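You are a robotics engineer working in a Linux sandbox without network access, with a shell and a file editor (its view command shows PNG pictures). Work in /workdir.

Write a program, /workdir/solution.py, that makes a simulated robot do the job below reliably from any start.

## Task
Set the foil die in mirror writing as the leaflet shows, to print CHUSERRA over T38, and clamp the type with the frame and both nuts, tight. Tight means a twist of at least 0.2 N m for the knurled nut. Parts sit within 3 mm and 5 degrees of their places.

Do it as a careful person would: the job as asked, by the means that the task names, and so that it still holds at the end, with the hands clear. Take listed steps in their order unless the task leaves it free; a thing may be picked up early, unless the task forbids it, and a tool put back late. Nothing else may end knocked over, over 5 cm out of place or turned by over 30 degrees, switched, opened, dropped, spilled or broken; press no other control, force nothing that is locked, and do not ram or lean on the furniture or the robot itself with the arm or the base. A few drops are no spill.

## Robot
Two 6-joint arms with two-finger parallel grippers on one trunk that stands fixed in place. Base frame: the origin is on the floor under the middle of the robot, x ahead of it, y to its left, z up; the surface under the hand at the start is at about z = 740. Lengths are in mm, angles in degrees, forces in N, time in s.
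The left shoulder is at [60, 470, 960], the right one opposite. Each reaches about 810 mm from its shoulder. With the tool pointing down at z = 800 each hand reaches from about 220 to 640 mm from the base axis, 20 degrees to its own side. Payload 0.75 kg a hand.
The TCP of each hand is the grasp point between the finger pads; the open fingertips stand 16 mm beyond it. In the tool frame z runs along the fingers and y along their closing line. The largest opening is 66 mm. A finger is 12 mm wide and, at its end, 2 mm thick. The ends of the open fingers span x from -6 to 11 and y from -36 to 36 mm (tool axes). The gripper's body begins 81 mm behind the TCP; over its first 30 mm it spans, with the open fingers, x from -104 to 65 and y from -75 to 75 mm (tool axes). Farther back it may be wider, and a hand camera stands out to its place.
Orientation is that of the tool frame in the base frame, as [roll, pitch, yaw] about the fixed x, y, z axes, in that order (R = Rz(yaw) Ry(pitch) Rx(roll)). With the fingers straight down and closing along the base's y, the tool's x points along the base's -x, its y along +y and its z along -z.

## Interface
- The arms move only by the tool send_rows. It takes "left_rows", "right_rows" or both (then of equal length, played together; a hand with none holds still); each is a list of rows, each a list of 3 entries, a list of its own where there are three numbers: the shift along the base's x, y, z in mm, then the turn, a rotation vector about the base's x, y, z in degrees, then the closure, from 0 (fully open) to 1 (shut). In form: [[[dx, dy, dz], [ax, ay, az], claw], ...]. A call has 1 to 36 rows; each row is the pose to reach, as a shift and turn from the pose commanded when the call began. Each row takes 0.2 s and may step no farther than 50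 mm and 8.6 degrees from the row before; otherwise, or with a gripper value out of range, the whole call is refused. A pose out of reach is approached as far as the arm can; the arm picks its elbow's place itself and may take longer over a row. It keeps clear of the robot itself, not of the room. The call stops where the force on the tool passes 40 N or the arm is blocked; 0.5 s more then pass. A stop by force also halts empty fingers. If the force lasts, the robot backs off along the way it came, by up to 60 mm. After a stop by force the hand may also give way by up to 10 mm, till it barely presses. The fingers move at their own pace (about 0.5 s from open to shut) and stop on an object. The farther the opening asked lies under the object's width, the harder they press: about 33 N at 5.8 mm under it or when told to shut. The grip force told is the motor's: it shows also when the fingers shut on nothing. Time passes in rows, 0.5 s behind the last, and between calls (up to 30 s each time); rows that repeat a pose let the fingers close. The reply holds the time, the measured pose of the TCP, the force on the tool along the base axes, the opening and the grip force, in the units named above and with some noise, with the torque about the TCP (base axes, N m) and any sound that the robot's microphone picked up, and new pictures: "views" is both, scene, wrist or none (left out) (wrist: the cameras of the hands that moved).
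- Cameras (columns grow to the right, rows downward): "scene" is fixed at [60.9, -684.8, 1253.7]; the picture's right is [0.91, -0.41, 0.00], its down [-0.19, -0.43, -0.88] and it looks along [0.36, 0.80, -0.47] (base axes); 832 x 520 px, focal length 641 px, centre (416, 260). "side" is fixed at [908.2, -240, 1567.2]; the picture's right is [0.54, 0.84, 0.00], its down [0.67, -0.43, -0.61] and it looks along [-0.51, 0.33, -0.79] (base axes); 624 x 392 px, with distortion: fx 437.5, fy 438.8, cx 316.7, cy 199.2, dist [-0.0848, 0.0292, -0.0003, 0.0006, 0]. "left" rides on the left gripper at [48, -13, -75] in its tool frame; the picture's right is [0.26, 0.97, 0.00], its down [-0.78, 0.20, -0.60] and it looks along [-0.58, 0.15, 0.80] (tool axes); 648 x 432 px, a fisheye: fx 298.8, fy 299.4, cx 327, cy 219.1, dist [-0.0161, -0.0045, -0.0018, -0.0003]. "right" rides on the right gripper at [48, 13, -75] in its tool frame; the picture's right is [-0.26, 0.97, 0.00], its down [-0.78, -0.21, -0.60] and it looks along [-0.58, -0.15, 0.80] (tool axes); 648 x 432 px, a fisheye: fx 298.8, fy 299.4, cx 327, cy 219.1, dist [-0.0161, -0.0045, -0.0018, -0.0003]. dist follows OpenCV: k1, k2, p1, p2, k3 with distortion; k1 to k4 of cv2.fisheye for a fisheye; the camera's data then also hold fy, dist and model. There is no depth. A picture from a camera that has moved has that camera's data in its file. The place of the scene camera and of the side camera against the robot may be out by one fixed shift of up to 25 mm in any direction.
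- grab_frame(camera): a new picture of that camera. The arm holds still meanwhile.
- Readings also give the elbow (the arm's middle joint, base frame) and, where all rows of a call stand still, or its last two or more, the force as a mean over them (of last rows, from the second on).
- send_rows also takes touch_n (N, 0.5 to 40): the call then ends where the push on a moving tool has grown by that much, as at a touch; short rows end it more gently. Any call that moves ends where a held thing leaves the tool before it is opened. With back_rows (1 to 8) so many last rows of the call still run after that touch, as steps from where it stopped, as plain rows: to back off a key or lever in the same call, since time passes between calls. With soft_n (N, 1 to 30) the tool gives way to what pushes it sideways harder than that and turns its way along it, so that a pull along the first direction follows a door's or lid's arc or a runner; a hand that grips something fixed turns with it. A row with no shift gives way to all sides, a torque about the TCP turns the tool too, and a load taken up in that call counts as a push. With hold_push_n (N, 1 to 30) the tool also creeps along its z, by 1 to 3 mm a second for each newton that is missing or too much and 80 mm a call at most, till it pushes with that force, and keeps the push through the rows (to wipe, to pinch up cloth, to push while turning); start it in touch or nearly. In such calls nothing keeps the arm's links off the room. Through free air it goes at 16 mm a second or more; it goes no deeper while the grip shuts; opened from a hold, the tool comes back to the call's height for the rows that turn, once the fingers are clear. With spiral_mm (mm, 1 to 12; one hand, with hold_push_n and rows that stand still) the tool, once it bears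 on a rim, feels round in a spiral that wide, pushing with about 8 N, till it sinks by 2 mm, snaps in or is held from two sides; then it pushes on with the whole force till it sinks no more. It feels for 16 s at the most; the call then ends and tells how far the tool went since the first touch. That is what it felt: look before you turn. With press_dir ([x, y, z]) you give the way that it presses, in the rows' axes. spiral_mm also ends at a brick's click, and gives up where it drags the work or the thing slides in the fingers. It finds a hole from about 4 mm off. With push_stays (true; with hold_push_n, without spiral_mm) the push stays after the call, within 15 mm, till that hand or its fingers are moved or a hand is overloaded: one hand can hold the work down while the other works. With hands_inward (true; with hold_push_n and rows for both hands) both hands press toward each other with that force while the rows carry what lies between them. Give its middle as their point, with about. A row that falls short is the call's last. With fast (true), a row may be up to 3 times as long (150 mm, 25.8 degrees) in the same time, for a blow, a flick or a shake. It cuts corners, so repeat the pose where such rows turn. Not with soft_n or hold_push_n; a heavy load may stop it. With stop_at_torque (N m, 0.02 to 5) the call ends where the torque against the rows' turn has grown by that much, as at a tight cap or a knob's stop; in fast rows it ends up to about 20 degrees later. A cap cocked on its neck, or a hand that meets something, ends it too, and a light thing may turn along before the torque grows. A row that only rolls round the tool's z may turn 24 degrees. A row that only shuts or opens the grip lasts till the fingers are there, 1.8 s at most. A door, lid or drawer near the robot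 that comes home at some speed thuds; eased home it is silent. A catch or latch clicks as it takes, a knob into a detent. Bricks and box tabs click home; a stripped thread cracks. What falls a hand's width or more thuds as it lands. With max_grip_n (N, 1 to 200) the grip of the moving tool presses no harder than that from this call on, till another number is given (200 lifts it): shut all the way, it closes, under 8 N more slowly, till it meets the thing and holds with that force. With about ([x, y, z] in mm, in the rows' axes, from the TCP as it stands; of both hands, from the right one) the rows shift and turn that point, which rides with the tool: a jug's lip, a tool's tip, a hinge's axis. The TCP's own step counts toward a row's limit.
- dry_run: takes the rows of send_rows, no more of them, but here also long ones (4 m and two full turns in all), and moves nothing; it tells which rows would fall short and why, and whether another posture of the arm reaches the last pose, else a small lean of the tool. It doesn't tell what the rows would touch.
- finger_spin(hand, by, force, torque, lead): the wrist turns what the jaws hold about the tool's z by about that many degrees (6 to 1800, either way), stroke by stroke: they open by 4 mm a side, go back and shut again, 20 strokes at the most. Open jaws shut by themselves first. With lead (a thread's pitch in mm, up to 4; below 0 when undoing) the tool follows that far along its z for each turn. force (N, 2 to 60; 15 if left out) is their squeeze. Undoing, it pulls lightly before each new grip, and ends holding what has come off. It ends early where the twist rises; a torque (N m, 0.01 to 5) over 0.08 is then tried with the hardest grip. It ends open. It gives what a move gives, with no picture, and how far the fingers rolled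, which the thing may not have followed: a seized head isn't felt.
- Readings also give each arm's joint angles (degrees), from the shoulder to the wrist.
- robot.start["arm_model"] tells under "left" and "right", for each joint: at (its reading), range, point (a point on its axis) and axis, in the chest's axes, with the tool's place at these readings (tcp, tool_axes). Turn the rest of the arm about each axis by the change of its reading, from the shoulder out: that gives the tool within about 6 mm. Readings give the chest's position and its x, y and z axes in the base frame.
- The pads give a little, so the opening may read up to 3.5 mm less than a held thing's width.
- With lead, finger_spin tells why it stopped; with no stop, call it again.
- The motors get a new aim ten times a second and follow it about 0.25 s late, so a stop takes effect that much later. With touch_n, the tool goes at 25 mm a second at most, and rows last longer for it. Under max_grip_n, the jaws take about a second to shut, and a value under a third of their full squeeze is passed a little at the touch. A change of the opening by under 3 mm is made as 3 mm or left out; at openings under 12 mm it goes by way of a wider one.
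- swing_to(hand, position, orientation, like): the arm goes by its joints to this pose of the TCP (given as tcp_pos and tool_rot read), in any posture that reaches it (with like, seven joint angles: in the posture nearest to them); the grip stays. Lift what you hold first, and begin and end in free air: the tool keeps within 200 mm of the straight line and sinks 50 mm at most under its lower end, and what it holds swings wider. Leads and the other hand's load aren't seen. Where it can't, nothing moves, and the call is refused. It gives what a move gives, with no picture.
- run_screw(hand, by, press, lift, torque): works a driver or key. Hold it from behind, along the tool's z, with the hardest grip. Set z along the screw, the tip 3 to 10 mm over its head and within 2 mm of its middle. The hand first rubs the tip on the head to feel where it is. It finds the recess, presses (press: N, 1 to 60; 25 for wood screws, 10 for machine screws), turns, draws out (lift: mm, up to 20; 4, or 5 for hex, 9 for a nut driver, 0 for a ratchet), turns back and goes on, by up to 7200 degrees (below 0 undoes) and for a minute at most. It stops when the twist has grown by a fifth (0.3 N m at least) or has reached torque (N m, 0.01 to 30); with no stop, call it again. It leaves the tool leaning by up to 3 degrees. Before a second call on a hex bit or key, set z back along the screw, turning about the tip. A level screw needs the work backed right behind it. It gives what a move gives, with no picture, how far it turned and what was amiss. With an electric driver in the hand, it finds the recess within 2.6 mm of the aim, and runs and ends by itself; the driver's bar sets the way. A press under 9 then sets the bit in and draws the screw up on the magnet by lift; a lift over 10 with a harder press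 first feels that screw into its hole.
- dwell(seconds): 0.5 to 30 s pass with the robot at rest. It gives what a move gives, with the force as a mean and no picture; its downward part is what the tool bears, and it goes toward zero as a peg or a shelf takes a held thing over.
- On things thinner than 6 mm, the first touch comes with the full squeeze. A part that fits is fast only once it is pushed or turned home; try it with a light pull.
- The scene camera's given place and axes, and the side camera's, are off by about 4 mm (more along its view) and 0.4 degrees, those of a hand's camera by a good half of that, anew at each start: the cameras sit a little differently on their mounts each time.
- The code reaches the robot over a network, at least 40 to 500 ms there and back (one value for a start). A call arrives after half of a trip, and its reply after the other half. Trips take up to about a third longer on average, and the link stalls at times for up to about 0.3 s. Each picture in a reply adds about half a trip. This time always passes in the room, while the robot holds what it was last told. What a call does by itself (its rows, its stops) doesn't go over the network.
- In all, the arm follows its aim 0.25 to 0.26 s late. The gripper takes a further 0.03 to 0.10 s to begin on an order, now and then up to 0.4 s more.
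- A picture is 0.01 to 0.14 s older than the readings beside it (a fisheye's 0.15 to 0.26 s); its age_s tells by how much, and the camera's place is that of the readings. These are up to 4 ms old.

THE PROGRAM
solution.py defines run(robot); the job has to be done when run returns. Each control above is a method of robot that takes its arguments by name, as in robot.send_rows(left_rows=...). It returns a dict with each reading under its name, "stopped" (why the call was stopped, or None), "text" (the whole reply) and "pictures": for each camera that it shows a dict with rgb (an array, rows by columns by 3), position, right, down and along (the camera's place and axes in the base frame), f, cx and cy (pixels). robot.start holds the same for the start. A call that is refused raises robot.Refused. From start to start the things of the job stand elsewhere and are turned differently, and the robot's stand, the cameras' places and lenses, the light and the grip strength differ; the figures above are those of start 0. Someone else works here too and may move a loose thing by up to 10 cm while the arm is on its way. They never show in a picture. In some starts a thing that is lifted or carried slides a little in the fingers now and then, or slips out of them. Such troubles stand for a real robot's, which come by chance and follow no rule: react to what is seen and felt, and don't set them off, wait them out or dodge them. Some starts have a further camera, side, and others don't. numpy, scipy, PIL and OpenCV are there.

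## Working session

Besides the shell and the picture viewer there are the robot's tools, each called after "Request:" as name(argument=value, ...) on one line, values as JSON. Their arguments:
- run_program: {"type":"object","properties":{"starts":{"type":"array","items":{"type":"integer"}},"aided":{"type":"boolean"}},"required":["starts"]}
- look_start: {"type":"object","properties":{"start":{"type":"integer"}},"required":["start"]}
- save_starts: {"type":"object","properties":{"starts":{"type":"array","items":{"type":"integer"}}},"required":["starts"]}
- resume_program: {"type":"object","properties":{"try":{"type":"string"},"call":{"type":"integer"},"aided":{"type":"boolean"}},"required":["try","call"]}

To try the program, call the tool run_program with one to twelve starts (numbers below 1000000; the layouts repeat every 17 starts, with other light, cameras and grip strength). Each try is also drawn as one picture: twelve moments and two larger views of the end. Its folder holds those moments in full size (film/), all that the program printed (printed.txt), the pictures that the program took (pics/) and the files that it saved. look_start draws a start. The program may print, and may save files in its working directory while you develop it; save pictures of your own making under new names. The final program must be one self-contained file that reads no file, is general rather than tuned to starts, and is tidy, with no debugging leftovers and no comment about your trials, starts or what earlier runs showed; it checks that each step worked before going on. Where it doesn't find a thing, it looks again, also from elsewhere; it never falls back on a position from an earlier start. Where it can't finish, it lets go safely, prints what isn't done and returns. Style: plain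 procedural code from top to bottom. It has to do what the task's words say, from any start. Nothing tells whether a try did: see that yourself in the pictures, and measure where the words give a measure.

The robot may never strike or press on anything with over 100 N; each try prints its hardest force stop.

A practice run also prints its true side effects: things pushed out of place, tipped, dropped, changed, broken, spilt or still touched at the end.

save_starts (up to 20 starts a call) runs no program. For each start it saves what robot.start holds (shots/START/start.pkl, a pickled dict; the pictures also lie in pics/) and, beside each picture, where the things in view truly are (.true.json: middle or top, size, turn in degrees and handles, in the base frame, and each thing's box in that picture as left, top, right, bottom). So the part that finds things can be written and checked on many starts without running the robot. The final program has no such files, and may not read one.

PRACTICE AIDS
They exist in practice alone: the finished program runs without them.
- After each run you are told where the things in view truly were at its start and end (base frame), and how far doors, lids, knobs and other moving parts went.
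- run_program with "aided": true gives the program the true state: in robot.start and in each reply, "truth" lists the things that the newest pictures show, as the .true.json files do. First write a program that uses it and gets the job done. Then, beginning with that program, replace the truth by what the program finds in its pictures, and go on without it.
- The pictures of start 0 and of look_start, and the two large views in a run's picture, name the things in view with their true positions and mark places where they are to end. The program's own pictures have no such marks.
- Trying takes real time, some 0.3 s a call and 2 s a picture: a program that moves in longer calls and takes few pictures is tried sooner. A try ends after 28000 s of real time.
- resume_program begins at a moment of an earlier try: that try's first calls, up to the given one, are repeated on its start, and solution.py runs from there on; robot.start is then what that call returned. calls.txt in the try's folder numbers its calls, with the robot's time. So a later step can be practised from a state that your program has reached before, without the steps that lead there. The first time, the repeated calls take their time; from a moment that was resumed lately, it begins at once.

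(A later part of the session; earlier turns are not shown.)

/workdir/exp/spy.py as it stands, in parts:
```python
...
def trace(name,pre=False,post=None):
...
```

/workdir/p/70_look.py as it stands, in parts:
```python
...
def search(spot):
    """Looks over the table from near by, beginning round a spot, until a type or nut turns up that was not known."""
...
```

```bash
cd /workdir; cat d2.py; cat exp/spy.py exp/traces.py; grep -n "NUT_SHAPE\|STUD" p/45_shapes.py
```

```text
from dev import *
class Lazy(dict):
    def __missing__(s,n): s[n]=mkview(n); return s[n]
def mkview(n,margin=3):
    d=R.V[n]; arm=S.arms[d['arm']=='right']; arm.mat_colour=R.V[n]['colour']
    P=forward(arm,d['q']); rgb=np.ascontiguousarray(cv2.imread(f'{R.dir}/v{n}.png')[...,::-1])
    S.reply={'pictures':{arm.name:dict(rgb=rgb,f=d['focal'][0],fy=d['focal'][1],cx=d['centre'][0],cy=d['centre'][1],dist=d['lens'])},arm.name+'_tcp_pos':P[:3,3],arm.name+'_tool_rot':Rotation.from_matrix(P[:3,:3]).as_euler('xyz',degrees=True),arm.name+'_grip_width':d['opening']}
    v=new_view(arm,margin); v.n=n; v.truth=d['truth']; return v
R=Record()
def openrun(d):
    R.dir=d if '/' in d else 'runs/'+d; R.LOG,R.V,mat,A=pickle.load(open(R.dir+'/log.pkl','rb')); mkarms()
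    for arm,a in zip(S.arms,A): arm.error,arm.mount,arm.bias=a; arm.load=None; arm.direction=np.ones(6)
    S.mat=Record(kind='mat',shape=MAT_SHAPE,pose=mat); S.reserved=[]; S.vain=[]; S.things=[]; R.v=Lazy(); return R.v
def world(n):
    S.things=[]
    for kind,g,pose,seat,held in R.V[n]['things']:
        t=Record(kind=kind,glyph=g,pose=pose,seat=seat or None,examined=False,tipped=15<lean(pose)<60,shape=TYPE_SHAPES[g] if kind=='type' else dict(nut=NUT_SHAPE,holder=HOLDER_SHAPE,frame=FRAME_SHAPE)[kind]); S.things.append(t)
        if held: arm=S.arms[R.V[n]['arm']=='right']; arm.load=t; arm.hold=R.V[n]['hold']
        if kind=='holder': S.holder=t
def crop(v,p,im=None,r=60,sc=3):
    im=bgr(v) if im is None else im; k=im.shape[1]/648; c=(project(v,np.array(p,float))*k).astype(int); r=int(r*k)
    im=cv2.copyMakeBorder(im,r,r,r,r,cv2.BORDER_CONSTANT); c=np.clip(c,0,[648*k-1,432*k-1]).astype(int)
    return cv2.resize(im[c[1]:c[1]+2*r,c[0]:c[0]+2*r],None,fx=sc/k,fy=sc/k,interpolation=cv2.INTER_CUBIC)
def grey(a): return cv2.cvtColor(np.uint8(np.clip(a*127+127,0,255)),cv2.COLOR_GRAY2BGR)
def ds(x): return f"<{x.glyph or x.kind} {place(x)} yaw {heading(x.pose):.0f} lean {lean(x.pose):.0f}>" if x else 'None'
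import types as _t; _t.Record=Record
def state(f): return pickle.load(open(f,'rb'))


# ================================================================ DEV TAIL
import pickle, time, traceback
np.set_printoptions(precision=1, suppress=True, linewidth=200)
import types as _t; Record.__module__='types'; _t.Record=Record
class Unp(pickle.Unpickler):
    def find_class(s,m,n): return Record if n in('Record','SimpleNamespace') else super().find_class(m,n)
LOG=[]; TR=open('trace.txt','w'); NPIC=[0]; TRUTH={}; DEPTH=[0]; VIEWS=[]
def say(*a): print('%4d %4.0f'%(len(LOG),S.reply['clock']),'  '*DEPTH[0],*a,file=TR,flush=True)
class Spy:
    def __init__(s,r): s.r=r
    def __getattr__(s,k):
        f=getattr(s.r,k)
        if not callable(f) or k=='Refused': return f
        def g(**kw):
            r=f(**kw)
            LOG.append((k,kw,{a:b for a,b in r.items() if a!='pictures'}))
            if r.get('truth'): TRUTH['now']=r['truth']
            if r['stopped']: say('STOPPED',r['stopped'])
            if 'out of reach' in r['text']: say('SHORT',[l for l in r['text'].split('\n') if 'out of reach' in l])
            return r
        return g
NAMES={'three':'3','eight':'8','six':'6'}
def tname(t):
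    n=t['name']
    return NAMES.get(n.split()[1],n.split()[1].upper()) if n.endswith(' type') else n.split()[-1]
def cen(y): return y.pose[:3,3]+y.pose[:3,2]*dict(type=14,nut=5,holder=20,frame=4)[y.kind]
def desc(x,cmp=True):
    if isinstance(x,Record):
        if hasattr(x,'shape'):
            s=f"<{x.glyph or x.kind} {cen(x)} yaw {heading(x.pose):.1f} lean {lean(x.pose):.0f}"
            T=[t for t in TRUTH.get('now',[]) if (t['name'].endswith(' type') if x.kind=='type' else tname(t)==x.kind)]
            t=min(T,key=lambda t:norm(cen(x)-t['centre']),default=None)
            if cmp and t and norm(cen(x)-t['centre'])<25: s+=f" |{tname(t)} d{cen(x)-t['centre']} yaw {t['yaw']:.0f} tilt {t['tilt']}"
            return s+'>'
        if hasattr(x,'shoulder'): return x.name
        if hasattr(x,'twist'): return f"plan({x.arm.name} w{x.width} j{x.jaws} th{180-lean(x.grip):.0f} tw{norm(difference(x.twist,np.eye(4))[:3]):.0f} {'SEAT' if x.seat else 'put'})"
        if hasattr(x,'ways'): return 'seat '+x.name
        if hasattr(x,'rgb'): return f'v{x.n}'
    if isinstance(x,np.ndarray): return str(x[:3,3]) if x.shape==(4,4) else str(x) if x.size<7 else '..'
    if isinstance(x,list): return '['+' '.join(desc(y) for y in x)+']'
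    if callable(x): return 'f'
    return f'{x:.2f}' if isinstance(x,float) else str(x)
def trace(name,pre=False,post=None):
    f=globals()[name]
    def g(*a,**k):
        if pre: say(name,*map(desc,a)); DEPTH[0]+=1
        t0=time.time()
        try: r=f(*a,**k)
        except Exception as e: say(name,'raises',repr(e)); raise
        finally: DEPTH[0]-=pre
        if post: say(name,'->',post(r,*a),'(%.0fs)'%(time.time()-t0) if not pre and time.time()-t0>2 else '')
        return r
    globals()[name]=g
_nv=new_view
def new_view(arm,margin=3):
    v=_nv(arm,margin); v.n=len(VIEWS); cv2.imwrite(f'v{v.n}.png',v.rgb[...,::-1],[cv2.IMWRITE_PNG_COMPRESSION,1])
    VIEWS.append(dict(arm=arm.name,q=v.q,opening=v.opening,pose=v.pose,focal=v.focal,centre=v.centre,lens=v.lens,mount=arm.mount,colour=arm.mat_colour,truth=TRUTH.get('now'),call=len(LOG),
        things=[(t.kind,t.glyph,t.pose,bool(t.seat),t is arm.load) for t in S.things],hold=getattr(arm,'hold',None)))
    return v
def snap(tag):
    keep=Record(things=S.things,arms=S.arms,mat=S.mat,errors=S.errors,holder=S.holder,frame=S.frame,reserved=S.reserved)
    puts=[(t.seat,t.seat.put) for t in S.things if t.seat]
    for s,_ in puts: s.put=None
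    pickle.dump(keep,open(f'state_{tag}.pkl','wb'))
    for s,p in puts: s.put=p
exec(open('/workdir/exp/traces.py').read()) if 0 else None
TRACES
_dj=do_job
def do_job():
    try: _dj(); say('DONE')
    except Exception: say(traceback.format_exc()[-1500:]); raise
_run=run
def run(robot):
    if robot.start.get('truth'): TRUTH['now']=robot.start['truth']
    try: _run(Spy(robot))
    except Exception: print(traceback.format_exc()[-1200:])
    finally:
        pickle.dump((LOG,VIEWS,S.mat.pose,[(a.error,a.mount,a.bias) for a in S.arms]),open('log.pkl','wb'))
for n in ('examine','search','find_again','put_down','seat_type','seat_frame','seat_nut','drag','recover','advance','locate','adjust_type','take_stock','feel_in','rake_frame','plan_clearing'): trace(n,True)
trace('find_bodies',post=lambda r,*a:desc(a[0][-3:])+desc(r))
trace('plan_move',post=lambda r,*a:desc(r))
trace('still_there',post=lambda r,t,v:f'{r} {desc(v)} {desc(t)}')
trace('pick',post=lambda r,t,p:f'{r} width {opening(p.arm)}')
trace('land',post=lambda r,arm,pose,*a:f'miss {tool_pose(arm)[:3,3]-pose[:3,3]}')
trace('see_load',post=lambda r,arm,v:f'{desc(v)} {desc(arm.load)} hold {arm.hold[:3,3]}')
_rf=refit_from; SHARE=[0]
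def refit_from(*a,**k):
    SHARE[0]=_rf(*a,**k); return SHARE[0]
_sh=see_holder
def see_holder(v,*a):
    try: _sh(v,*a)
    finally:
        if not hasattr(v,'told') or SHARE[0]<.6: say('see_holder',desc(v),desc(S.holder),f's{SHARE[0]:.2f}'); v.told=1
trace('find_plate',post=lambda r,v,p:f'{r} {desc(p)}')
_fs=face_sights; SIGHTS=[]
def face_sights(t,views):
    SIGHTS.clear()
    for s in _fs(t,views): SIGHTS.append(s); yield s
trace('check_type',post=lambda r,t,*v:f'{t.glyph} {r} '+(f'{offset(t):.1f}' if r else ('CROOKED ' if t.seat else '')+desc(t))+' '+' '.join(f'{a}/{np.round(b*10).astype(int)}' for a,b in SIGHTS))
trace('height_on_studs',post=lambda r,t,v,l:f'{t.kind} {r:.1f} likely {l} s{SHARE[0]:.2f} {desc(v)} {desc(t)}')
_ih=in_holder; LASTIH=[0]
def in_holder(arm):
    r=_ih(arm)
    if LASTIH[0]!=len(LOG): say('in_holder ->',desc(r)); LASTIH[0]=len(LOG)
    return r
trace('stroke',post=lambda r,arm,span,l:f'{r:.2f} q5 {read_joints(arm)[5]:.0f}/{span} w {opening(arm)} f {S.reply[arm.name+"_finger_force"]} at {(inverse(S.holder.pose)@tool_pose(arm)@shift(0,0,14))[:3,3]}')
trace('turn_nut',post=lambda r,s,w:f'{s.name} {w} {r}')
trace('holder_target',post=lambda r:f'{desc(r)} yaw {heading(r):.0f} from {desc(S.holder)} mat {desc(S.mat.pose)} {heading(S.mat.pose):.1f}')
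_ps=persist
def persist(what,*a):
    say('=====',what); 
    try: _ps(what,*a)
    finally: snap(str(len(LOG)))
6:HOLDER_TOP, POCKET_FLOOR, STUD_TOP, STUD_X, ROW_Y = 20.0, 13.0, 40.0, 75.0, 18.0
107:    + [(x - 4, -4, 0, x + 4, 4, STUD_TOP) for x in (-STUD_X, STUD_X)], 3)
110:     circle(STUD_X, 8, 4.6), circle(-STUD_X, 8, 4.6)], plate_boxes(90, 30, 59.7, 21.3, 9.2, 26.8, 0, 8), 3)
111:NUT_SHAPE = new_shape([circle(0, 10, 13, 32), circle(0, 0, 13, 32), circle(0, 10, 4)],
```

```bash
cd /workdir && cat > tnut.py <<'E'
import sys,re,glob,numpy as np
np.set_printoptions(precision=1,suppress=True)
def vec(s): return np.array(s.split(),float)
for r in sys.argv[1:]:
  for d in sorted(glob.glob(f'runs/{r}_start*')):
    L=open(d+'/trace.txt').read().split('\n')
    for i,l in enumerate(L):
        if 'seat_nut' in l and 'raises' not in l:
            out=[d[5:],l.split()[0],l.split()[3][0],l.split()[6],l.split()[-1]]
            dn=dh=None
            for m in L[i+1:i+30]:
                if re.search(r'seat_nut |=====|advance',m): break
                if 'see_load' in m:
                    k=re.search(r' d\[(.*?)\].*hold \[(.*?)\]',m)
                    if k: dn=vec(k[1]); out.append('hold'+str(vec(k[2])))
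                elif 'see_holder' in m and dh is None:
                    k=re.search(r' d\[(.*?)\]',m); dh=vec(k[1]) if k else np.zeros(3)
                    if dn is not None: out.append('err'+str((dn-dh)))
                elif 'land' in m: out.append('miss'+str(vec(re.search(r'\[(.*?)\]',m)[1])))
                elif 'in_holder' in m:
                    v=vec(re.search(r'\[(.*?)\]',m)[1]); v[0]-=75*np.sign(v[0]); out.append(str(v))
                elif 'feel_in' in m: out.append('FEEL')
                elif 'STOPPED' in m: out.append('stop')
                elif 'height_on' in m: out.append('h'+m.split()[5])
            print(re.sub(r'\[ +','[',re.sub(' +',' ',' '.join(out))))
E
python3 tnut.py 029 030 031
```

```text
029_start17 381 l first 0 hold[4.9 -0.1 18.5] err[-1.3 -0.8 0.9] miss[0.5 0.2 0.4] [-0.8 0.2 37.3] h37.3 h37.2
029_start17 399 r second 0 hold[2.3 0. 16.3] err[-0.2 -1.1 1.1] miss[0. 0.4 0.5] [1.8 -0.4 41.1] FEEL stop [-1.4 -0.5 36.7] h36.8 h36.8
029_start21 397 l first 0 hold[2.2 0. 17.1] err[0.6 -0.5 2. ] miss[-0.7 0. 0.3] [-0.4 -0.5 37.4] h38.7 h38.7
029_start21 415 r second 0 hold[-0.1 -0.3 17.4] err[-0.7 -0.7 0.5] miss[0.5 0.6 -0.2] [-0.7 -0.2 36.6] hinf h37.8 h36.6
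029_start24 390 r first 0 hold[3.3 -0. 18.5] err[0.2 0.3 1.5] miss[0.4 -0.4 0.4] [-0.3 -0.4 37.9] h36.7 h36.7
029_start24 427 l second 0 hold[3.4 -0.1 18.7] err[0.6 0.1 1. ] miss[-0.3 0.2 0.8] [0. 0.5 36.8] h36.2 h36.2
029_start27 398 r first 0 hold[2.1 -0. 16.1] err[-0.3 0.1 1.2] miss[-0.1 0.5 0.1] [-2.5 1.3 40.6] FEEL stop [0.6 -0.6 36.1] h37.6 h37.6
029_start27 420 l second 0 hold[4. -0.2 17.2] err[-0.6 0.7 0.7] miss[-0.8 0.7 -1.5] [-0.2 -0.5 37. ] h36.2 h36.2
029_start28 523 l first 0 hold[3.3 -0. 18.8] err[0.8 0.8 1.1] miss[0.4 0.6 -0.2] [-3.5 0. 40. ] FEEL stop [0.5 -0.8 36.2] h37.3 h37.3
029_start28 543 r second 0 hold[1.6 0.1 17.6] err[-0.5 0.1 1.3] miss[-0.4 -0.6 0.3] [0.7 0.6 37.9] h37.0 h37.0
029_start29 639 l first 0 hold[2.7 -0. 16.5] err[-0.2 0.4 1.3] miss[0.5 -0. 0.4] [-2.1 -1.8 41. ] FEEL [0.9 -0.6 37.1] h37.5 h37.5
029_start29 659 r second 0 hold[2.1 -0. 15.7] err[-0.3 -0.4 1. ] miss[-0.4 -0.1 -0.4] [-0.6 0. 37.5] h37.7 h37.7
029_start30 386 r first 0 hold[3.6 0.1 17.6] err[0.7 -0.6 1.3] miss[-0.5 0.2 0.5] [0. 0.4 37.2] h37.2 h37.1
029_start30 415 l second 0 hold[1.3 -0.1 17.3] err[-0.1 0.8 1.6] miss[0. 0.2 -0.4] [-0.1 0. 37.3] hinf h39.2 h32.8
029_start31 439 r first 0 hold[5.8 0. 18.1] err[-0.3 0.8 0.7] miss[-0.2 -0.5 -0.3] [-0.4 0.2 37.1] h37.1 h37.3
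029_start31 471 l second 0 hold[2.2 -0.1 16.9] err[-0.4 0.4 1. ] miss[0.1 -0.2 -0.1] [1. 1.2 39.4] FEEL stop [0.1 0.7 36.4] h36.3 h36.3
029_start35 537 r first 0 hold[1.3 0. 16.3] err[0.1 0.3 0.5] miss[-0.5 0. 0.3] [-0.1 -0.3 37.2] h36.4 h36.4
029_start35 568 l second 0 hold[1.2 -0.3 17. ] err[-0.8 0.7 0.9] miss[0.8 0.1 1. ] [-0.4 -0.3 37.5] h37.7 h37.7
029_start36 683 l first 0 hold[2.6 0. 18.8] err[0.5 0.5 1.4] miss[-0.1 -0. 0.1] [-2.2 -1. 38.8] FEEL stop [-1.3 -1. 36.9] h37.1 h37.1
029_start36 701 r second 0 hold[2.6 0. 15.2] err[0.1 -1. 1.1] miss[0.5 -0.1 -0.3] [0.9 0.4 40.7] FEEL [-0.9 2. 35.7] h37.5 h37.5
029_start37 555 l first 0 hold[2.9 -0.2 17.1] err[-0.2 0.7 0.8] miss[0.1 -0.3 0.8] [0.5 0.4 37.1] h38.8 h38.8
029_start37 570 l second 0 hold[3.3 -0.2 18. ] err[0.9 0.4 1.8] miss[0.2 0.2 -0.3] [1.2 -0.2 37.6] h37.3 h37.3
029_start39 426 l first 0 hold[4.3 -0.2 16.4] err[0. 1.7 1.6] miss[-0.1 0.3 -0.1] [0.4 0.3 38.8] FEEL stop [0.4 -0.2 37.9] h35.9 h35.9
029_start39 459 l second 0 hold[3.7 -0.1 16.8] err[-0.5 0.1 0.9] miss[-0.3 -0.1 -0.5] [0.6 0.2 36.9] h35.4 h35.4
030_start41 371 r first 0 hold[3.2 0.1 18.4] err[-0.3 0.1 1.1] miss[0.1 0. -0.1] [0.2 -0.8 37.5] h37.0 h37.5
030_start41 400 l second 0 hold[2.9 -0.2 17.8] err[0.4 0. 0.4] miss[-0.4 0.6 0. ] [0.3 0.9 37. ] h36.4 h36.4
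030_start42 488 l first 0 hold[3.3 -0.1 17.7] err[-0.4 0.9 0.9] miss[-0.2 -0.2 0.3] [-0.7 -0.5 37.3] h36.9 h36.9
030_start42 520 l second 0 hold[4.3 -0. 18.8] err[0. -0.4 2.6] miss[0.7 -0.4 0.2] [-0.1 0.4 38.2] h36.3 h36.3
030_start43 545 l first 0 hold[1.5 -0. 15.3] err[0.3 1.1 2. ] miss[0. 1. -2.1] [-0.9 0.6 36. ] h37.6 h37.5
030_start43 584 l second 0 hold[3.1 -0. 16.4] err[0.3 0.2 1.4] miss[-0.5 0.4 0. ] [-0.2 1.5 36.2] h36.4 h36.4
030_start44 339 r first 0 hold[2.8 0.1 17.1] err[-0.8 -0.2 1.5] miss[-0. 0.1 0.2] [-0.4 0.5 37.3] h36.4 h36.4
030_start44 357 l second 0 hold[4.5 -0.2 17.6] err[-0.7 0.9 1.3] miss[0.4 -0.1 0.8] [2.4 2.2 40.4] FEEL stop [1.7 1. 36.7] h36.6 h36.6
030_start45 642 l first 0 hold[3.8 -0. 17.3] err[0.8 1.6 0.9] miss[0.2 -0. 0.7] [-0.4 -0.7 37. ] h35.2 h35.2
030_start45 658 r second 0 hold[3. 0.1 17.4] err[-0.7 -0.3 1.9] miss[0.5 0.6 -0.5] [-0.3 -0.4 37.8] h36.5 h36.5
030_start46 731 l first 0 hold[2.5 -0.1 16.4] err[1.6 1.4 1.2] miss[-0.5 -0.3 0.4] [-3.1 -0.8 39.4] FEEL [0.1 -0.3 37.4] h37.3 h37.3
030_start46 753 r second 0 hold[1.9 0. 17.4] err[1.2 0.2 0.7] miss[0.2 -0.1 -0.1] [-0.1 -0.8 37.6] h37.4 h37.3
030_start47 409 r first 0 hold[4.4 -0.1 18.2] err[-0.1 -0.9 1.3] miss[-0.5 -0.4 0.3] [-0.2 -0.1 37.8] h37.4 h37.4
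030_start47 449 l second 0 hold[1.5 -0.1 16.8] err[-0.4 1. 0.9] miss[0. 0.8 0.4] [0.2 1. 37.4] hinf h40.0 h36.0 hinf h40.2 h35.9
030_start48 393 r first 0 hold[5.3 0.2 17. ] err[0.1 0. 1.2] miss[-0. 0. -0.] [1.2 -0.5 37.8] h37.2 h37.1
030_start48 421 l second 0 hold[2.6 -0.1 18.3] err[0. 1.4 0.8] miss[0.2 0. -0.4] [-0.7 0.2 37.5] h34.0 h35.8
030_start49 430 r first 0 hold[2. -0.1 18.1] err[0.5 -2.2 0.9] miss[-0.4 -0.1 -0.5] [-0.3 0.9 40.1] FEEL stop [0.9 0.1 37.3] h40.5 h41.3 h36.7 h39.9
030_start49 472 l second 0 hold[1.7 -0.1 16.7] err[-0.1 2.4 1. ] miss[-0. -0.6 0.3] [1.5 0.5 40.1] FEEL stop [-2.2 -0.5 36.5] h36.9 h36.2
030_start50 385 r first 0 hold[1.8 -0.1 16.9] err[0.2 -0.5 1.1] miss[-0.1 0. 0.1] [-2.2 0.3 39.8] FEEL [0.8 0.6 36.3] h36.8 h36.9
030_start50 400 r second 0 hold[1.9 -0. 16.6] err[-0.6 -0.7 1.3] miss[-0.5 -0.4 0.1] [-2.5 0.5 37.2] h37.4 h37.2
030_start51 514 l first 0 hold[2.5 0. 17.6] err[-1.1 1.2 0.3] miss[0.1 -0.2 0.6] [0.8 0.6 36.8] h38.2 h38.1
030_start51 531 r second 0 hold[1.8 0.1 16.7] err[-0.2 -0.9 1.5] miss[-0. -0.3 -0. ] [1. -0.5 40.7] FEEL stop [0.5 -0.1 37.1] h39.1 h39.8
031_start40 544 r first 0 hold[1. 0.1 15. ] err[0.2 -1.5 1. ] miss[0.1 0.4 0.3] [-0.5 0.7 40.8] FEEL stop [1.3 -1.4 37.1] h38.3 h38.4
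031_start40 591 l second 0 hold[1.4 -0. 15.1] err[-0.8 0.3 1.5] miss[-0. -0. 0.2] [-0.6 0.1 37.1] h35.7 h35.8
031_start52 562 r first 0 hold[2.1 0.1 16.9] err[0.8 0.1 0.8] miss[-0.4 -0.5 -0.1] [-2.4 1.2 40.3] FEEL stop [0.9 -0.3 34.6] h38.0 h38.0
031_start52 593 l second 0 hold[2.4 -0. 17.5] err[0. 1.3 0.9] miss[-0.6 -0.2 0.5] [2.1 0.1 40.5] FEEL [2.3 -0.5 37.8] hinf h39.8 hinf hinf
031_start52 637 l second 0 hold[1. 0. 16.2] err[0. 0.4 0.7] miss[0.2 -0.2 0. ] [1.3 0.8 40.3] FEEL stop [-2.1 -0.5 28.6] h30.6 h30.6 h33.4
031_start53 664 l first 0 hold[0.7 -0.2 15.1] err[0.7 0.3 1. ] miss[0.5 -0.2 -0.2] [0.6 -0. 37.4] h37.5 h37.7
031_start53 740 r second 0 hold[1.8 0. 16.8] err[0.9 -0.2 0.6] miss[-0.2 -0.3 -0. ] [1.8 -0.6 35.8] h37.4 h37.5
031_start54 495 l first 0 hold[2.4 0. 16.6] err[-0.8 0. 1.2] miss[-0. -0.1 0.5] [-0.2 0.2 36.8] h37.3 h37.3
031_start54 510 r second 0 hold[4.9 -0. 17.9] err[-1.2 1.2 0.1] miss[0.3 0.1 0.3] [-0.6 0.1 36. ] h37.1 h37.1
031_start55 437 l first 0 hold[1.5 -0.1 18.4] err[0.3 0.6 1. ] miss[1.3 -0.5 0.3] [-1. -0.5 37.2] h39.4 h39.4
031_start55 457 r second 0 hold[1.7 0.1 16.7] err[1.1 -1. 0.6] miss[0.5 -0. 0.4] [1.5 -0.3 40.2] FEEL stop [-0.2 -1. 35.1] h37.5 h37.5
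031_start56 447 l first 0 hold[1.1 -0.1 16.1] err[-0.4 0.9 2.2] miss[-0.6 0.6 -0.2] [1.7 1.5 41.4] FEEL [3.4 4.4 41.4]
031_start56 456 l first 1 hold[1.3 -0.1 15.9] err[0. 1.5 1. ] miss[-0.5 0.5 -0. ] [-0.8 -0.6 36.8] h37.0 h37.0
031_start56 486 l second 0 hold[3.9 0.1 18.3] err[0.2 -0.1 0.2] miss[-0.7 -0.3 0.1] [-0.1 0.6 36.6] h36.0 h36.1
031_start57 526 r first 0 hold[2.9 0.1 16.4] err[-0.1 -1. 1. ] miss[-0.5 0.4 -0.3] [0.4 0. 37.3] h37.7 h37.7
031_start57 576 l second 0 hold[2.8 -0. 16.7] err[-1.4 0.5 2.4] miss[-0.6 0.4 -0.7] [-0.4 1.4 37.3] h37.0 h36.9
031_start58 465 r first 0 hold[3.7 -0. 18.3] err[2.3 0.5 0.4] miss[0.7 -0. 0.4] [-3.3 0.9 40.1] FEEL stop [0.4 1.1 35.7] h37.2 h37.2
031_start58 505 l second 0 hold[2.5 -0. 17.4] err[-0.8 0.4 1.6] miss[-0.3 0.7 -0.4] [-0.3 -0.2 37.3] h36.2 h36.2
031_start59 540 l first 0 hold[0.8 -0. 16.3] err[0.1 -0.9 0.3] miss[0.2 0.2 0.6] [0.4 0.1 36.3] h36.8 h36.8
031_start59 568 l second 0 hold[3.8 0. 18.7] err[0.2 -1.2 2.4] miss[-0. -0.4 -0.3] [0.7 4. 41.8] FEEL stop [0.5 0.2 37.9] h37.1 h37.1
031_start60 518 l first 0 hold[2.4 0.1 17.1] err[-0.7 0.1 2. ] miss[0.7 0.3 -0.2] [-0.5 2.3 40.3] FEEL stop [0. 1.6 37.9] hinf hinf hinf hinf
031_start60 586 l first 0 hold[0.7 -0. 15.2] err[0. 0.7 1.1] miss[0.7 0.3 -0.1] [1.2 1.5 41.2] FEEL stop [-0.4 -0.9 37.4] h37.0 h37.3
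031_start60 628 l second 0 hold[4. 0.1 16.2] err[0.9 1.6 2.7] miss[0.5 0.1 0. ] [-1.5 0. 38.5] hinf h39.8 h37.5 hinf h39.3
031_start61 360 r first 0 hold[1.5 0.1 15.4] err[-0.5 -0.6 0.8] miss[-0.3 0. 0.4] [0.3 0.3 37.2] h37.4 h37.4
031_start61 380 l second 0 hold[4.4 -0.1 16.5] err[-1.3 0.4 0.9] miss[0.2 -0.7 -0.2] [2. 0.3 39.1] FEEL [3.6 0.9 34.5]
031_start61 388 l second 1 hold[6.7 -0.1 14.1] err[0.5 -0.3 -0.7] miss[0.3 -0.3 -0. ] [0.1 -0.2 36.3] h35.8 h35.7
031_start62 711 l first 0 stop
031_start62 759 l first 0 hold[3.9 -0. 16.5] err[-1.2 3.8 1.5] miss[0.4 0. 0.1] [-2.7 -0.6 41. ] FEEL [-2.4 -0.4 36.5] hinf hinf hinf hinf
031_start62 816 l first 0 hold[3.6 -0.2 16.4] err[-1. 3.7 0.5] miss[-0.1 -0.2 -0.3] [-0.6 0.1 40.7] FEEL [0.5 0.1 41. ]
031_start62 824 l first 1 hold[3.7 -0.1 16.7] err[-2. 3.2 0.2] miss[0.1 0.7 -0.4] [-1.4 0.5 40.3] FEEL [-0.4 2.4 40.3]
031_start62 830 l first 2 hold[3.8 -0. 16.5] err[-2.4 3.4 1.3] miss[-0.5 0.1 -0.5] [-1.7 -0.3 40.4] FEEL [-1.6 -0.5 40.6]
031_start62 838 l first 3 hold[3.8 0.1 16.7] err[-1.9 2.2 0.3] miss[0.2 0.3 0.3] [-1.9 -0.8 40.4] FEEL [-1.6 -2.8 40.5]
```

```bash
cd /workdir && grep -vE "find_bodies -> \[v[0-9]*\]\[\]|find_plates \[" runs/031_start62/trace.txt | sed -E 's/ +/ /g; s/\[ /[/g; s/ \]/]/g' | awk '$1>=690' | cut -c1-175 | head -130
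```

```text
 691 2508 still_there -> True v188 <nut [409.6 -161. 753.2] yaw 3.7 lean 0 |nut d[1.6 0. 0.2] yaw 128 tilt 0> 
 694 2519 land -> miss [0.5 -0. -0.5] (6s)
 697 2530 pick -> True width 25.0 (25s)
 697 2530 put_down right plan(right w24.6 j34.6 th30 tw0 put)
 698 2535 see_load -> v189 <nut [478. 47. 797.] yaw -30.4 lean 1 |nut d[-1. -1. -0.] yaw 94 tilt 0> hold [5.2 0.1 18.4] 
 703 2547 still_there -> True v190 <nut [487.1 63.7 753.1] yaw -30.1 lean 0 |nut d[0.1 -0.3 0.1] yaw 94 tilt 0> 
 703 2547 advance <nut [487.1 63.7 753.1] yaw -30.1 lean 0 |nut d[0.1 -0.3 0.1] yaw 94 tilt 0> seat the first nut
 703 2547 plan_move -> plan(left w24.6 j34.6 th10 tw0 SEAT) 
 706 2559 still_there -> True v191 <nut [487.1 64.3 753.1] yaw -30.1 lean 0 |nut d[0.1 0.3 0.1] yaw 94 tilt 0> 
 708 2567 land -> miss [-0.3 -0.6 0.4] (4s)
 711 2574 pick -> True width 25.0 (16s)
 711 2574 seat_nut left seat the first nut 0
 712 2574 STOPPED stopped in row 6 (left hand): the held thing left the tool; the commanded pose is now the measured one
 712 2577 seat_nut raises Mishap('stopped in row 6 (left hand): the held thing left the tool; the commanded pose is now the measured one')
 712 2577 advance raises Mishap('stopped in row 6 (left hand): the held thing left the tool; the commanded pose is now the measured one')
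 712 2577 recover
 715 2582 find_again <nut [484.8 62.9 753.] yaw -31.7 lean 0 |nut d[1.8 1.9 -0.] yaw 87 tilt 0>
 715 2582 examine [484.8 62.9 753.]
 718 2599 find_bodies -> [v192 v193 v194][<nut [482.4 62.1 752.8] yaw -5.7 lean 0 |nut d[-0.6 1.1 -0.2] yaw 87 tilt 0>] 
 721 2604 find_again <holder [426.7 -7.8 767.7] yaw 113.7 lean 0 |holder d[0.7 -0.8 -0.3] yaw 114 tilt 0>
 727 2631 locate <holder [426.7 -7.8 767.7] yaw 113.7 lean 0 |holder d[0.7 -0.8 -0.3] yaw 114 tilt 0> [v195 v196 v197]
 727 2631 find_plate -> True <holder [426.8 -8.2 768.] yaw 113.6 lean 0 |holder d[0.8 -1.2 -0.] yaw 114 tilt 0> (2s)
 727 2631 advance <nut [482.4 62.1 752.8] yaw -5.7 lean 0 |nut d[-0.6 1.1 -0.2] yaw 87 tilt 0> seat the first nut
 727 2631 plan_move -> plan(left w24.6 j34.6 th10 tw0 SEAT) 
 730 2645 still_there -> True v198 <nut [482.3 62.5 752.9] yaw -5.7 lean 0 |nut d[-0.7 1.5 -0.1] yaw 87 tilt 0> 
 733 2656 land -> miss [-0.7 0.4 -0.2] (6s)
 736 2661 STOPPED stopped in row 9 (left hand): the held thing left the tool; the commanded pose is now the measured one
 736 2664 pick raises Mishap('stopped in row 9 (left hand): the held thing left the tool; the commanded pose is now the measured one')
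 736 2664 advance raises Mishap('stopped in row 9 (left hand): the held thing left the tool; the commanded pose is now the measured one')
 736 2664 recover
 739 2669 find_again <nut [481.4 62.2 753.] yaw -5.8 lean 0 |nut d[1.4 -0.8 -0.] yaw 82 tilt 0>
 739 2669 examine [481.4 62.2 753.]
 742 2688 find_bodies -> [v199 v200 v201][<nut [480.1 63.5 752.7] yaw 4.6 lean 0 |nut d[0.1 0.5 -0.3] yaw 82 tilt 0>] 
 745 2693 find_again <holder [426.8 -8.2 768.] yaw 113.6 lean 0 |holder d[0.8 -1.2 -0.] yaw 114 tilt 0>
 751 2720 locate <holder [426.8 -8.2 768.] yaw 113.6 lean 0 |holder d[0.8 -1.2 -0.] yaw 114 tilt 0> [v202 v203 v204]
 751 2720 find_plate -> True <holder [426.9 -7.8 768.] yaw 113.6 lean 0 |holder d[0.9 -0.8 -0.] yaw 114 tilt 0> (2s)
 751 2720 advance <nut [480.1 63.5 752.7] yaw 4.6 lean 0 |nut d[0.1 0.5 -0.3] yaw 82 tilt 0> seat the first nut
 751 2720 plan_move -> plan(left w24.6 j34.6 th10 tw0 SEAT) 
 754 2733 still_there -> True v205 <nut [479.9 63.8 752.8] yaw 4.6 lean 0 |nut d[-0.1 0.8 -0.2] yaw 82 tilt 0> 
 756 2741 land -> miss [-0.2 -0.6 -0.2] (4s)
 759 2748 pick -> True width 25.5 (16s)
 759 2748 seat_nut left seat the first nut 0
 760 2751 see_load -> v206 <nut [397.5 59.8 835.1] yaw -6.2 lean 0 |nut d[-0.5 1.8 1.1] yaw 72 tilt 0> hold [3.9 -0. 16.5] 
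 760 2751 see_holder v206 <holder [426.7 -9. 767.6] yaw 113.6 lean 0 |holder d[0.7 -2. -0.4] yaw 114 tilt 0> s0.74
 766 2772 land -> miss [0.4 0. 0.1] (14s)
 767 2775 in_holder -> [72.3 -0.6 41.]
 767 2775 feel_in left
 768 2792 in_holder -> [72.6 -0.4 36.5]
 771 2798 see_holder v207 <holder [427.8 -9.6 768.4] yaw 113.9 lean 0 |holder d[1.8 -2.6 0.4] yaw 114 tilt 0> s0.76
 771 2798 height_on_studs -> nut inf likely 36.0 s0.37 v207 <nut [397.3 58.9 792.] yaw 113.9 lean 0 |nut d[-2.7 2.9 2.] yaw 70 tilt 52> 
 773 2803 see_holder v208 <holder [427.7 -8.4 767.8] yaw 113.7 lean 0 |holder d[1.7 -1.4 -0.2] yaw 114 tilt 0> s0.95
 773 2803 height_on_studs -> nut inf likely 36.0 s0.33 v208 <nut [397.7 60.1 792.6] yaw 113.7 lean 0 |nut d[-2.3 4.1 2.6] yaw 70 tilt 52> 
 774 2806 see_holder v209 <holder [426.6 -8.5 767.9] yaw 113.7 lean 0 |holder d[0.6 -1.5 -0.1] yaw 114 tilt 0> s0.90
 774 2806 height_on_studs -> nut inf likely 36.0 s0.32 v209 <nut [396.7 60.2 787.9] yaw 113.7 lean 0 |nut d[-3.3 4.2 -2.1] yaw 70 tilt 52> 
 776 2815 see_holder v210 <holder [427.4 -7.8 768.7] yaw 113.4 lean 0 |holder d[1.4 -0.8 0.7] yaw 114 tilt 0> s0.73
 776 2815 height_on_studs -> nut inf likely 36.0 s0.43 v210 <nut [397.7 61. 781.2] yaw 113.4 lean 0 |nut d[-2.3 5. -8.8] yaw 70 tilt 52> 
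 776 2815 find_again <nut [397.7 61. 781.2] yaw 113.4 lean 0 |nut d[-2.3 5. -8.8] yaw 70 tilt 52>
 776 2815 examine [397.7 61. 781.2]
 781 2834 find_bodies -> [v211 v212 v213][<type [398.8 57.8 789.9] yaw 83.0 lean 0>] 
 781 2834 advance <type [398.8 57.8 789.9] yaw 83.0 lean 0> None
 781 2834 plan_move -> plan(left w16 j26.0 th0 tw0 put) 
 783 2845 still_there -> True v214 <type [399.1 58.4 789.9] yaw 84.7 lean 0> 
 785 2853 land -> miss [-0.2 0. -0.5] (4s)
 790 2865 find_again <type [399.1 58.4 789.9] yaw 84.7 lean 0>
 790 2865 examine [399.1 58.4 788.9]
 794 2879 find_bodies -> [v216 v217 v218][<nut [412.4 62.1 781.] yaw 10.6 lean 0 |nut d[0.4 2.1 -6.] yaw 106 tilt 28>] 
 794 2879 pick -> False width 26.0 (35s)
 794 2879 advance <nut [412.4 62.1 781.] yaw 10.6 lean 0 |nut d[0.4 2.1 -6.] yaw 106 tilt 28> None
 794 2879 plan_move -> plan(left w24.6 j34.6 th0 tw0 put) (4s)
 796 2888 still_there -> True v219 <nut [412.6 60.1 781.1] yaw 10.6 lean 0 |nut d[0.6 0.1 -5.9] yaw 106 tilt 28> 
 798 2896 land -> miss [-0.6 0. 0.5] (4s)
 801 2908 pick -> True width 24.7 (22s)
 801 2908 put_down left plan(left w24.6 j34.6 th0 tw0 put)
 802 2912 see_load -> v220 <nut [469.2 104.1 798.4] yaw -30.2 lean 37 |nut d[1.2 0.1 -5.6] yaw 73 tilt 28> hold [5.1 0.2 19.2] 
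 807 2924 still_there -> True v221 <nut [458.3 109.7 753.1] yaw -30.1 lean 0 |nut d[-0.7 0.7 0.1] yaw 75 tilt 0> 
 807 2924 advance <nut [458.3 109.7 753.1] yaw -30.1 lean 0 |nut d[-0.7 0.7 0.1] yaw 75 tilt 0> seat the first nut
 807 2924 plan_move -> plan(left w24.6 j34.6 th0 tw0 SEAT) 
 809 2930 still_there -> True v222 <nut [458.8 109.3 753.1] yaw -30.1 lean 0 |nut d[-0.2 0.3 0.1] yaw 75 tilt 0> 
 813 2946 land -> miss [-0.8 -0.1 0.3] (8s)
 816 2953 pick -> True width 24.2 (17s)
 816 2953 seat_nut left seat the first nut 0
 817 2956 see_load -> v223 <nut [399.6 53.2 832.5] yaw -66.7 lean 1 |nut d[-0.4 1.2 0.5] yaw 40 tilt 0> hold [3.6 -0.2 16.4] 
 817 2956 see_holder v223 <holder [426.6 -9.5 768.] yaw 113.3 lean 0 |holder d[0.6 -2.5 0.] yaw 114 tilt 0> s0.73
 821 2969 land -> miss [-0.1 -0.2 -0.3] (9s)
 822 2972 in_holder -> [74.4 0.1 40.7]
 822 2972 feel_in left
 823 2989 in_holder -> [75.5 0.1 41.]
 824 2992 seat_nut left seat the first nut 1
 826 2995 see_load -> v224 <nut [398.6 53.6 832.3] yaw -67.0 lean 1 |nut d[-0.4 1.6 0.3] yaw 45 tilt 1> hold [3.7 -0.1 16.7] 
 826 2995 see_holder v224 <holder [427.6 -8.6 768.1] yaw 113.5 lean 0 |holder d[1.6 -1.6 0.1] yaw 114 tilt 0> s0.68
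 827 2999 land -> miss [0.1 0.7 -0.4] (4s)
 828 3003 in_holder -> [73.6 0.5 40.3]
 828 3003 feel_in left
 829 3020 in_holder -> [74.6 2.4 40.3]
 830 3022 seat_nut left seat the first nut 2
 832 3025 see_load -> v225 <nut [399.3 55.3 833.1] yaw -66.4 lean 1 |nut d[-0.7 1.3 1.1] yaw 46 tilt 2> hold [3.8 -0. 16.5] 
 832 3025 see_holder v225 <holder [427.7 -9.1 767.8] yaw 113.5 lean 0 |holder d[1.7 -2.1 -0.2] yaw 114 tilt 0> s0.75
 835 3037 land -> miss [-0.5 0.1 -0.5] (9s)
 836 3040 in_holder -> [73.3 -0.3 40.4]
 836 3040 feel_in left
 837 3057 in_holder -> [73.4 -0.5 40.6]
 838 3060 seat_nut left seat the first nut 3
 840 3063 see_load -> v226 <nut [399.8 54.9 833.] yaw -66.5 lean 0 |nut d[-0.2 0.9 -0.] yaw 46 tilt 2> hold [3.8 0.1 16.7] 
 840 3063 see_holder v226 <holder [427.7 -9.3 767.7] yaw 113.6 lean 0 |holder d[1.7 -1.3 -0.3] yaw 114 tilt 0> s0.82
 841 3067 land -> miss [0.2 0.3 0.3] (3s)
 842 3071 in_holder -> [73.1 -0.8 40.4]
 842 3071 feel_in left
 843 3088 in_holder -> [73.4 -2.8 40.5]
 844 3090 advance raises Mishap('the part does not go in')
 844 3090 recover
 846 3093 put_down left <types.Record object at 0x7f5a188e7890>
 846 3093 put_down raises Unfinished('no free place to set a part down')
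 846 3093 recover raises Unfinished('no free place to set a part down')
 846 3093 Traceback (most recent call last):
 File "solution.py", line 2310, in do_job
 try: _dj(); say('DONE')
 ~~~^^
 File "solution.py", line 2187, in do_job
 set_die(type_seats(), frame, nuts)
 ~~~~~~~^^^^^^^^^^^^^^^^^^^^^^^^^^^
 File "solution.py", line 2177, in set_die
 persist("putting on " + seat.name, fill, seat)
 ~~~~~~~^^^^^^^^^^^^^^^^^^^^^^^^^^^^^^^^^^^^^^^
 File "solution.py", line 2306, in persist
 try: _ps(what,*a)
 ~~~^^^^^^^^^
 File "solution.py", line 2155, in persist
 recover()
 ~~~~~~~^^
 File "solution.py", line 2255, in g
```

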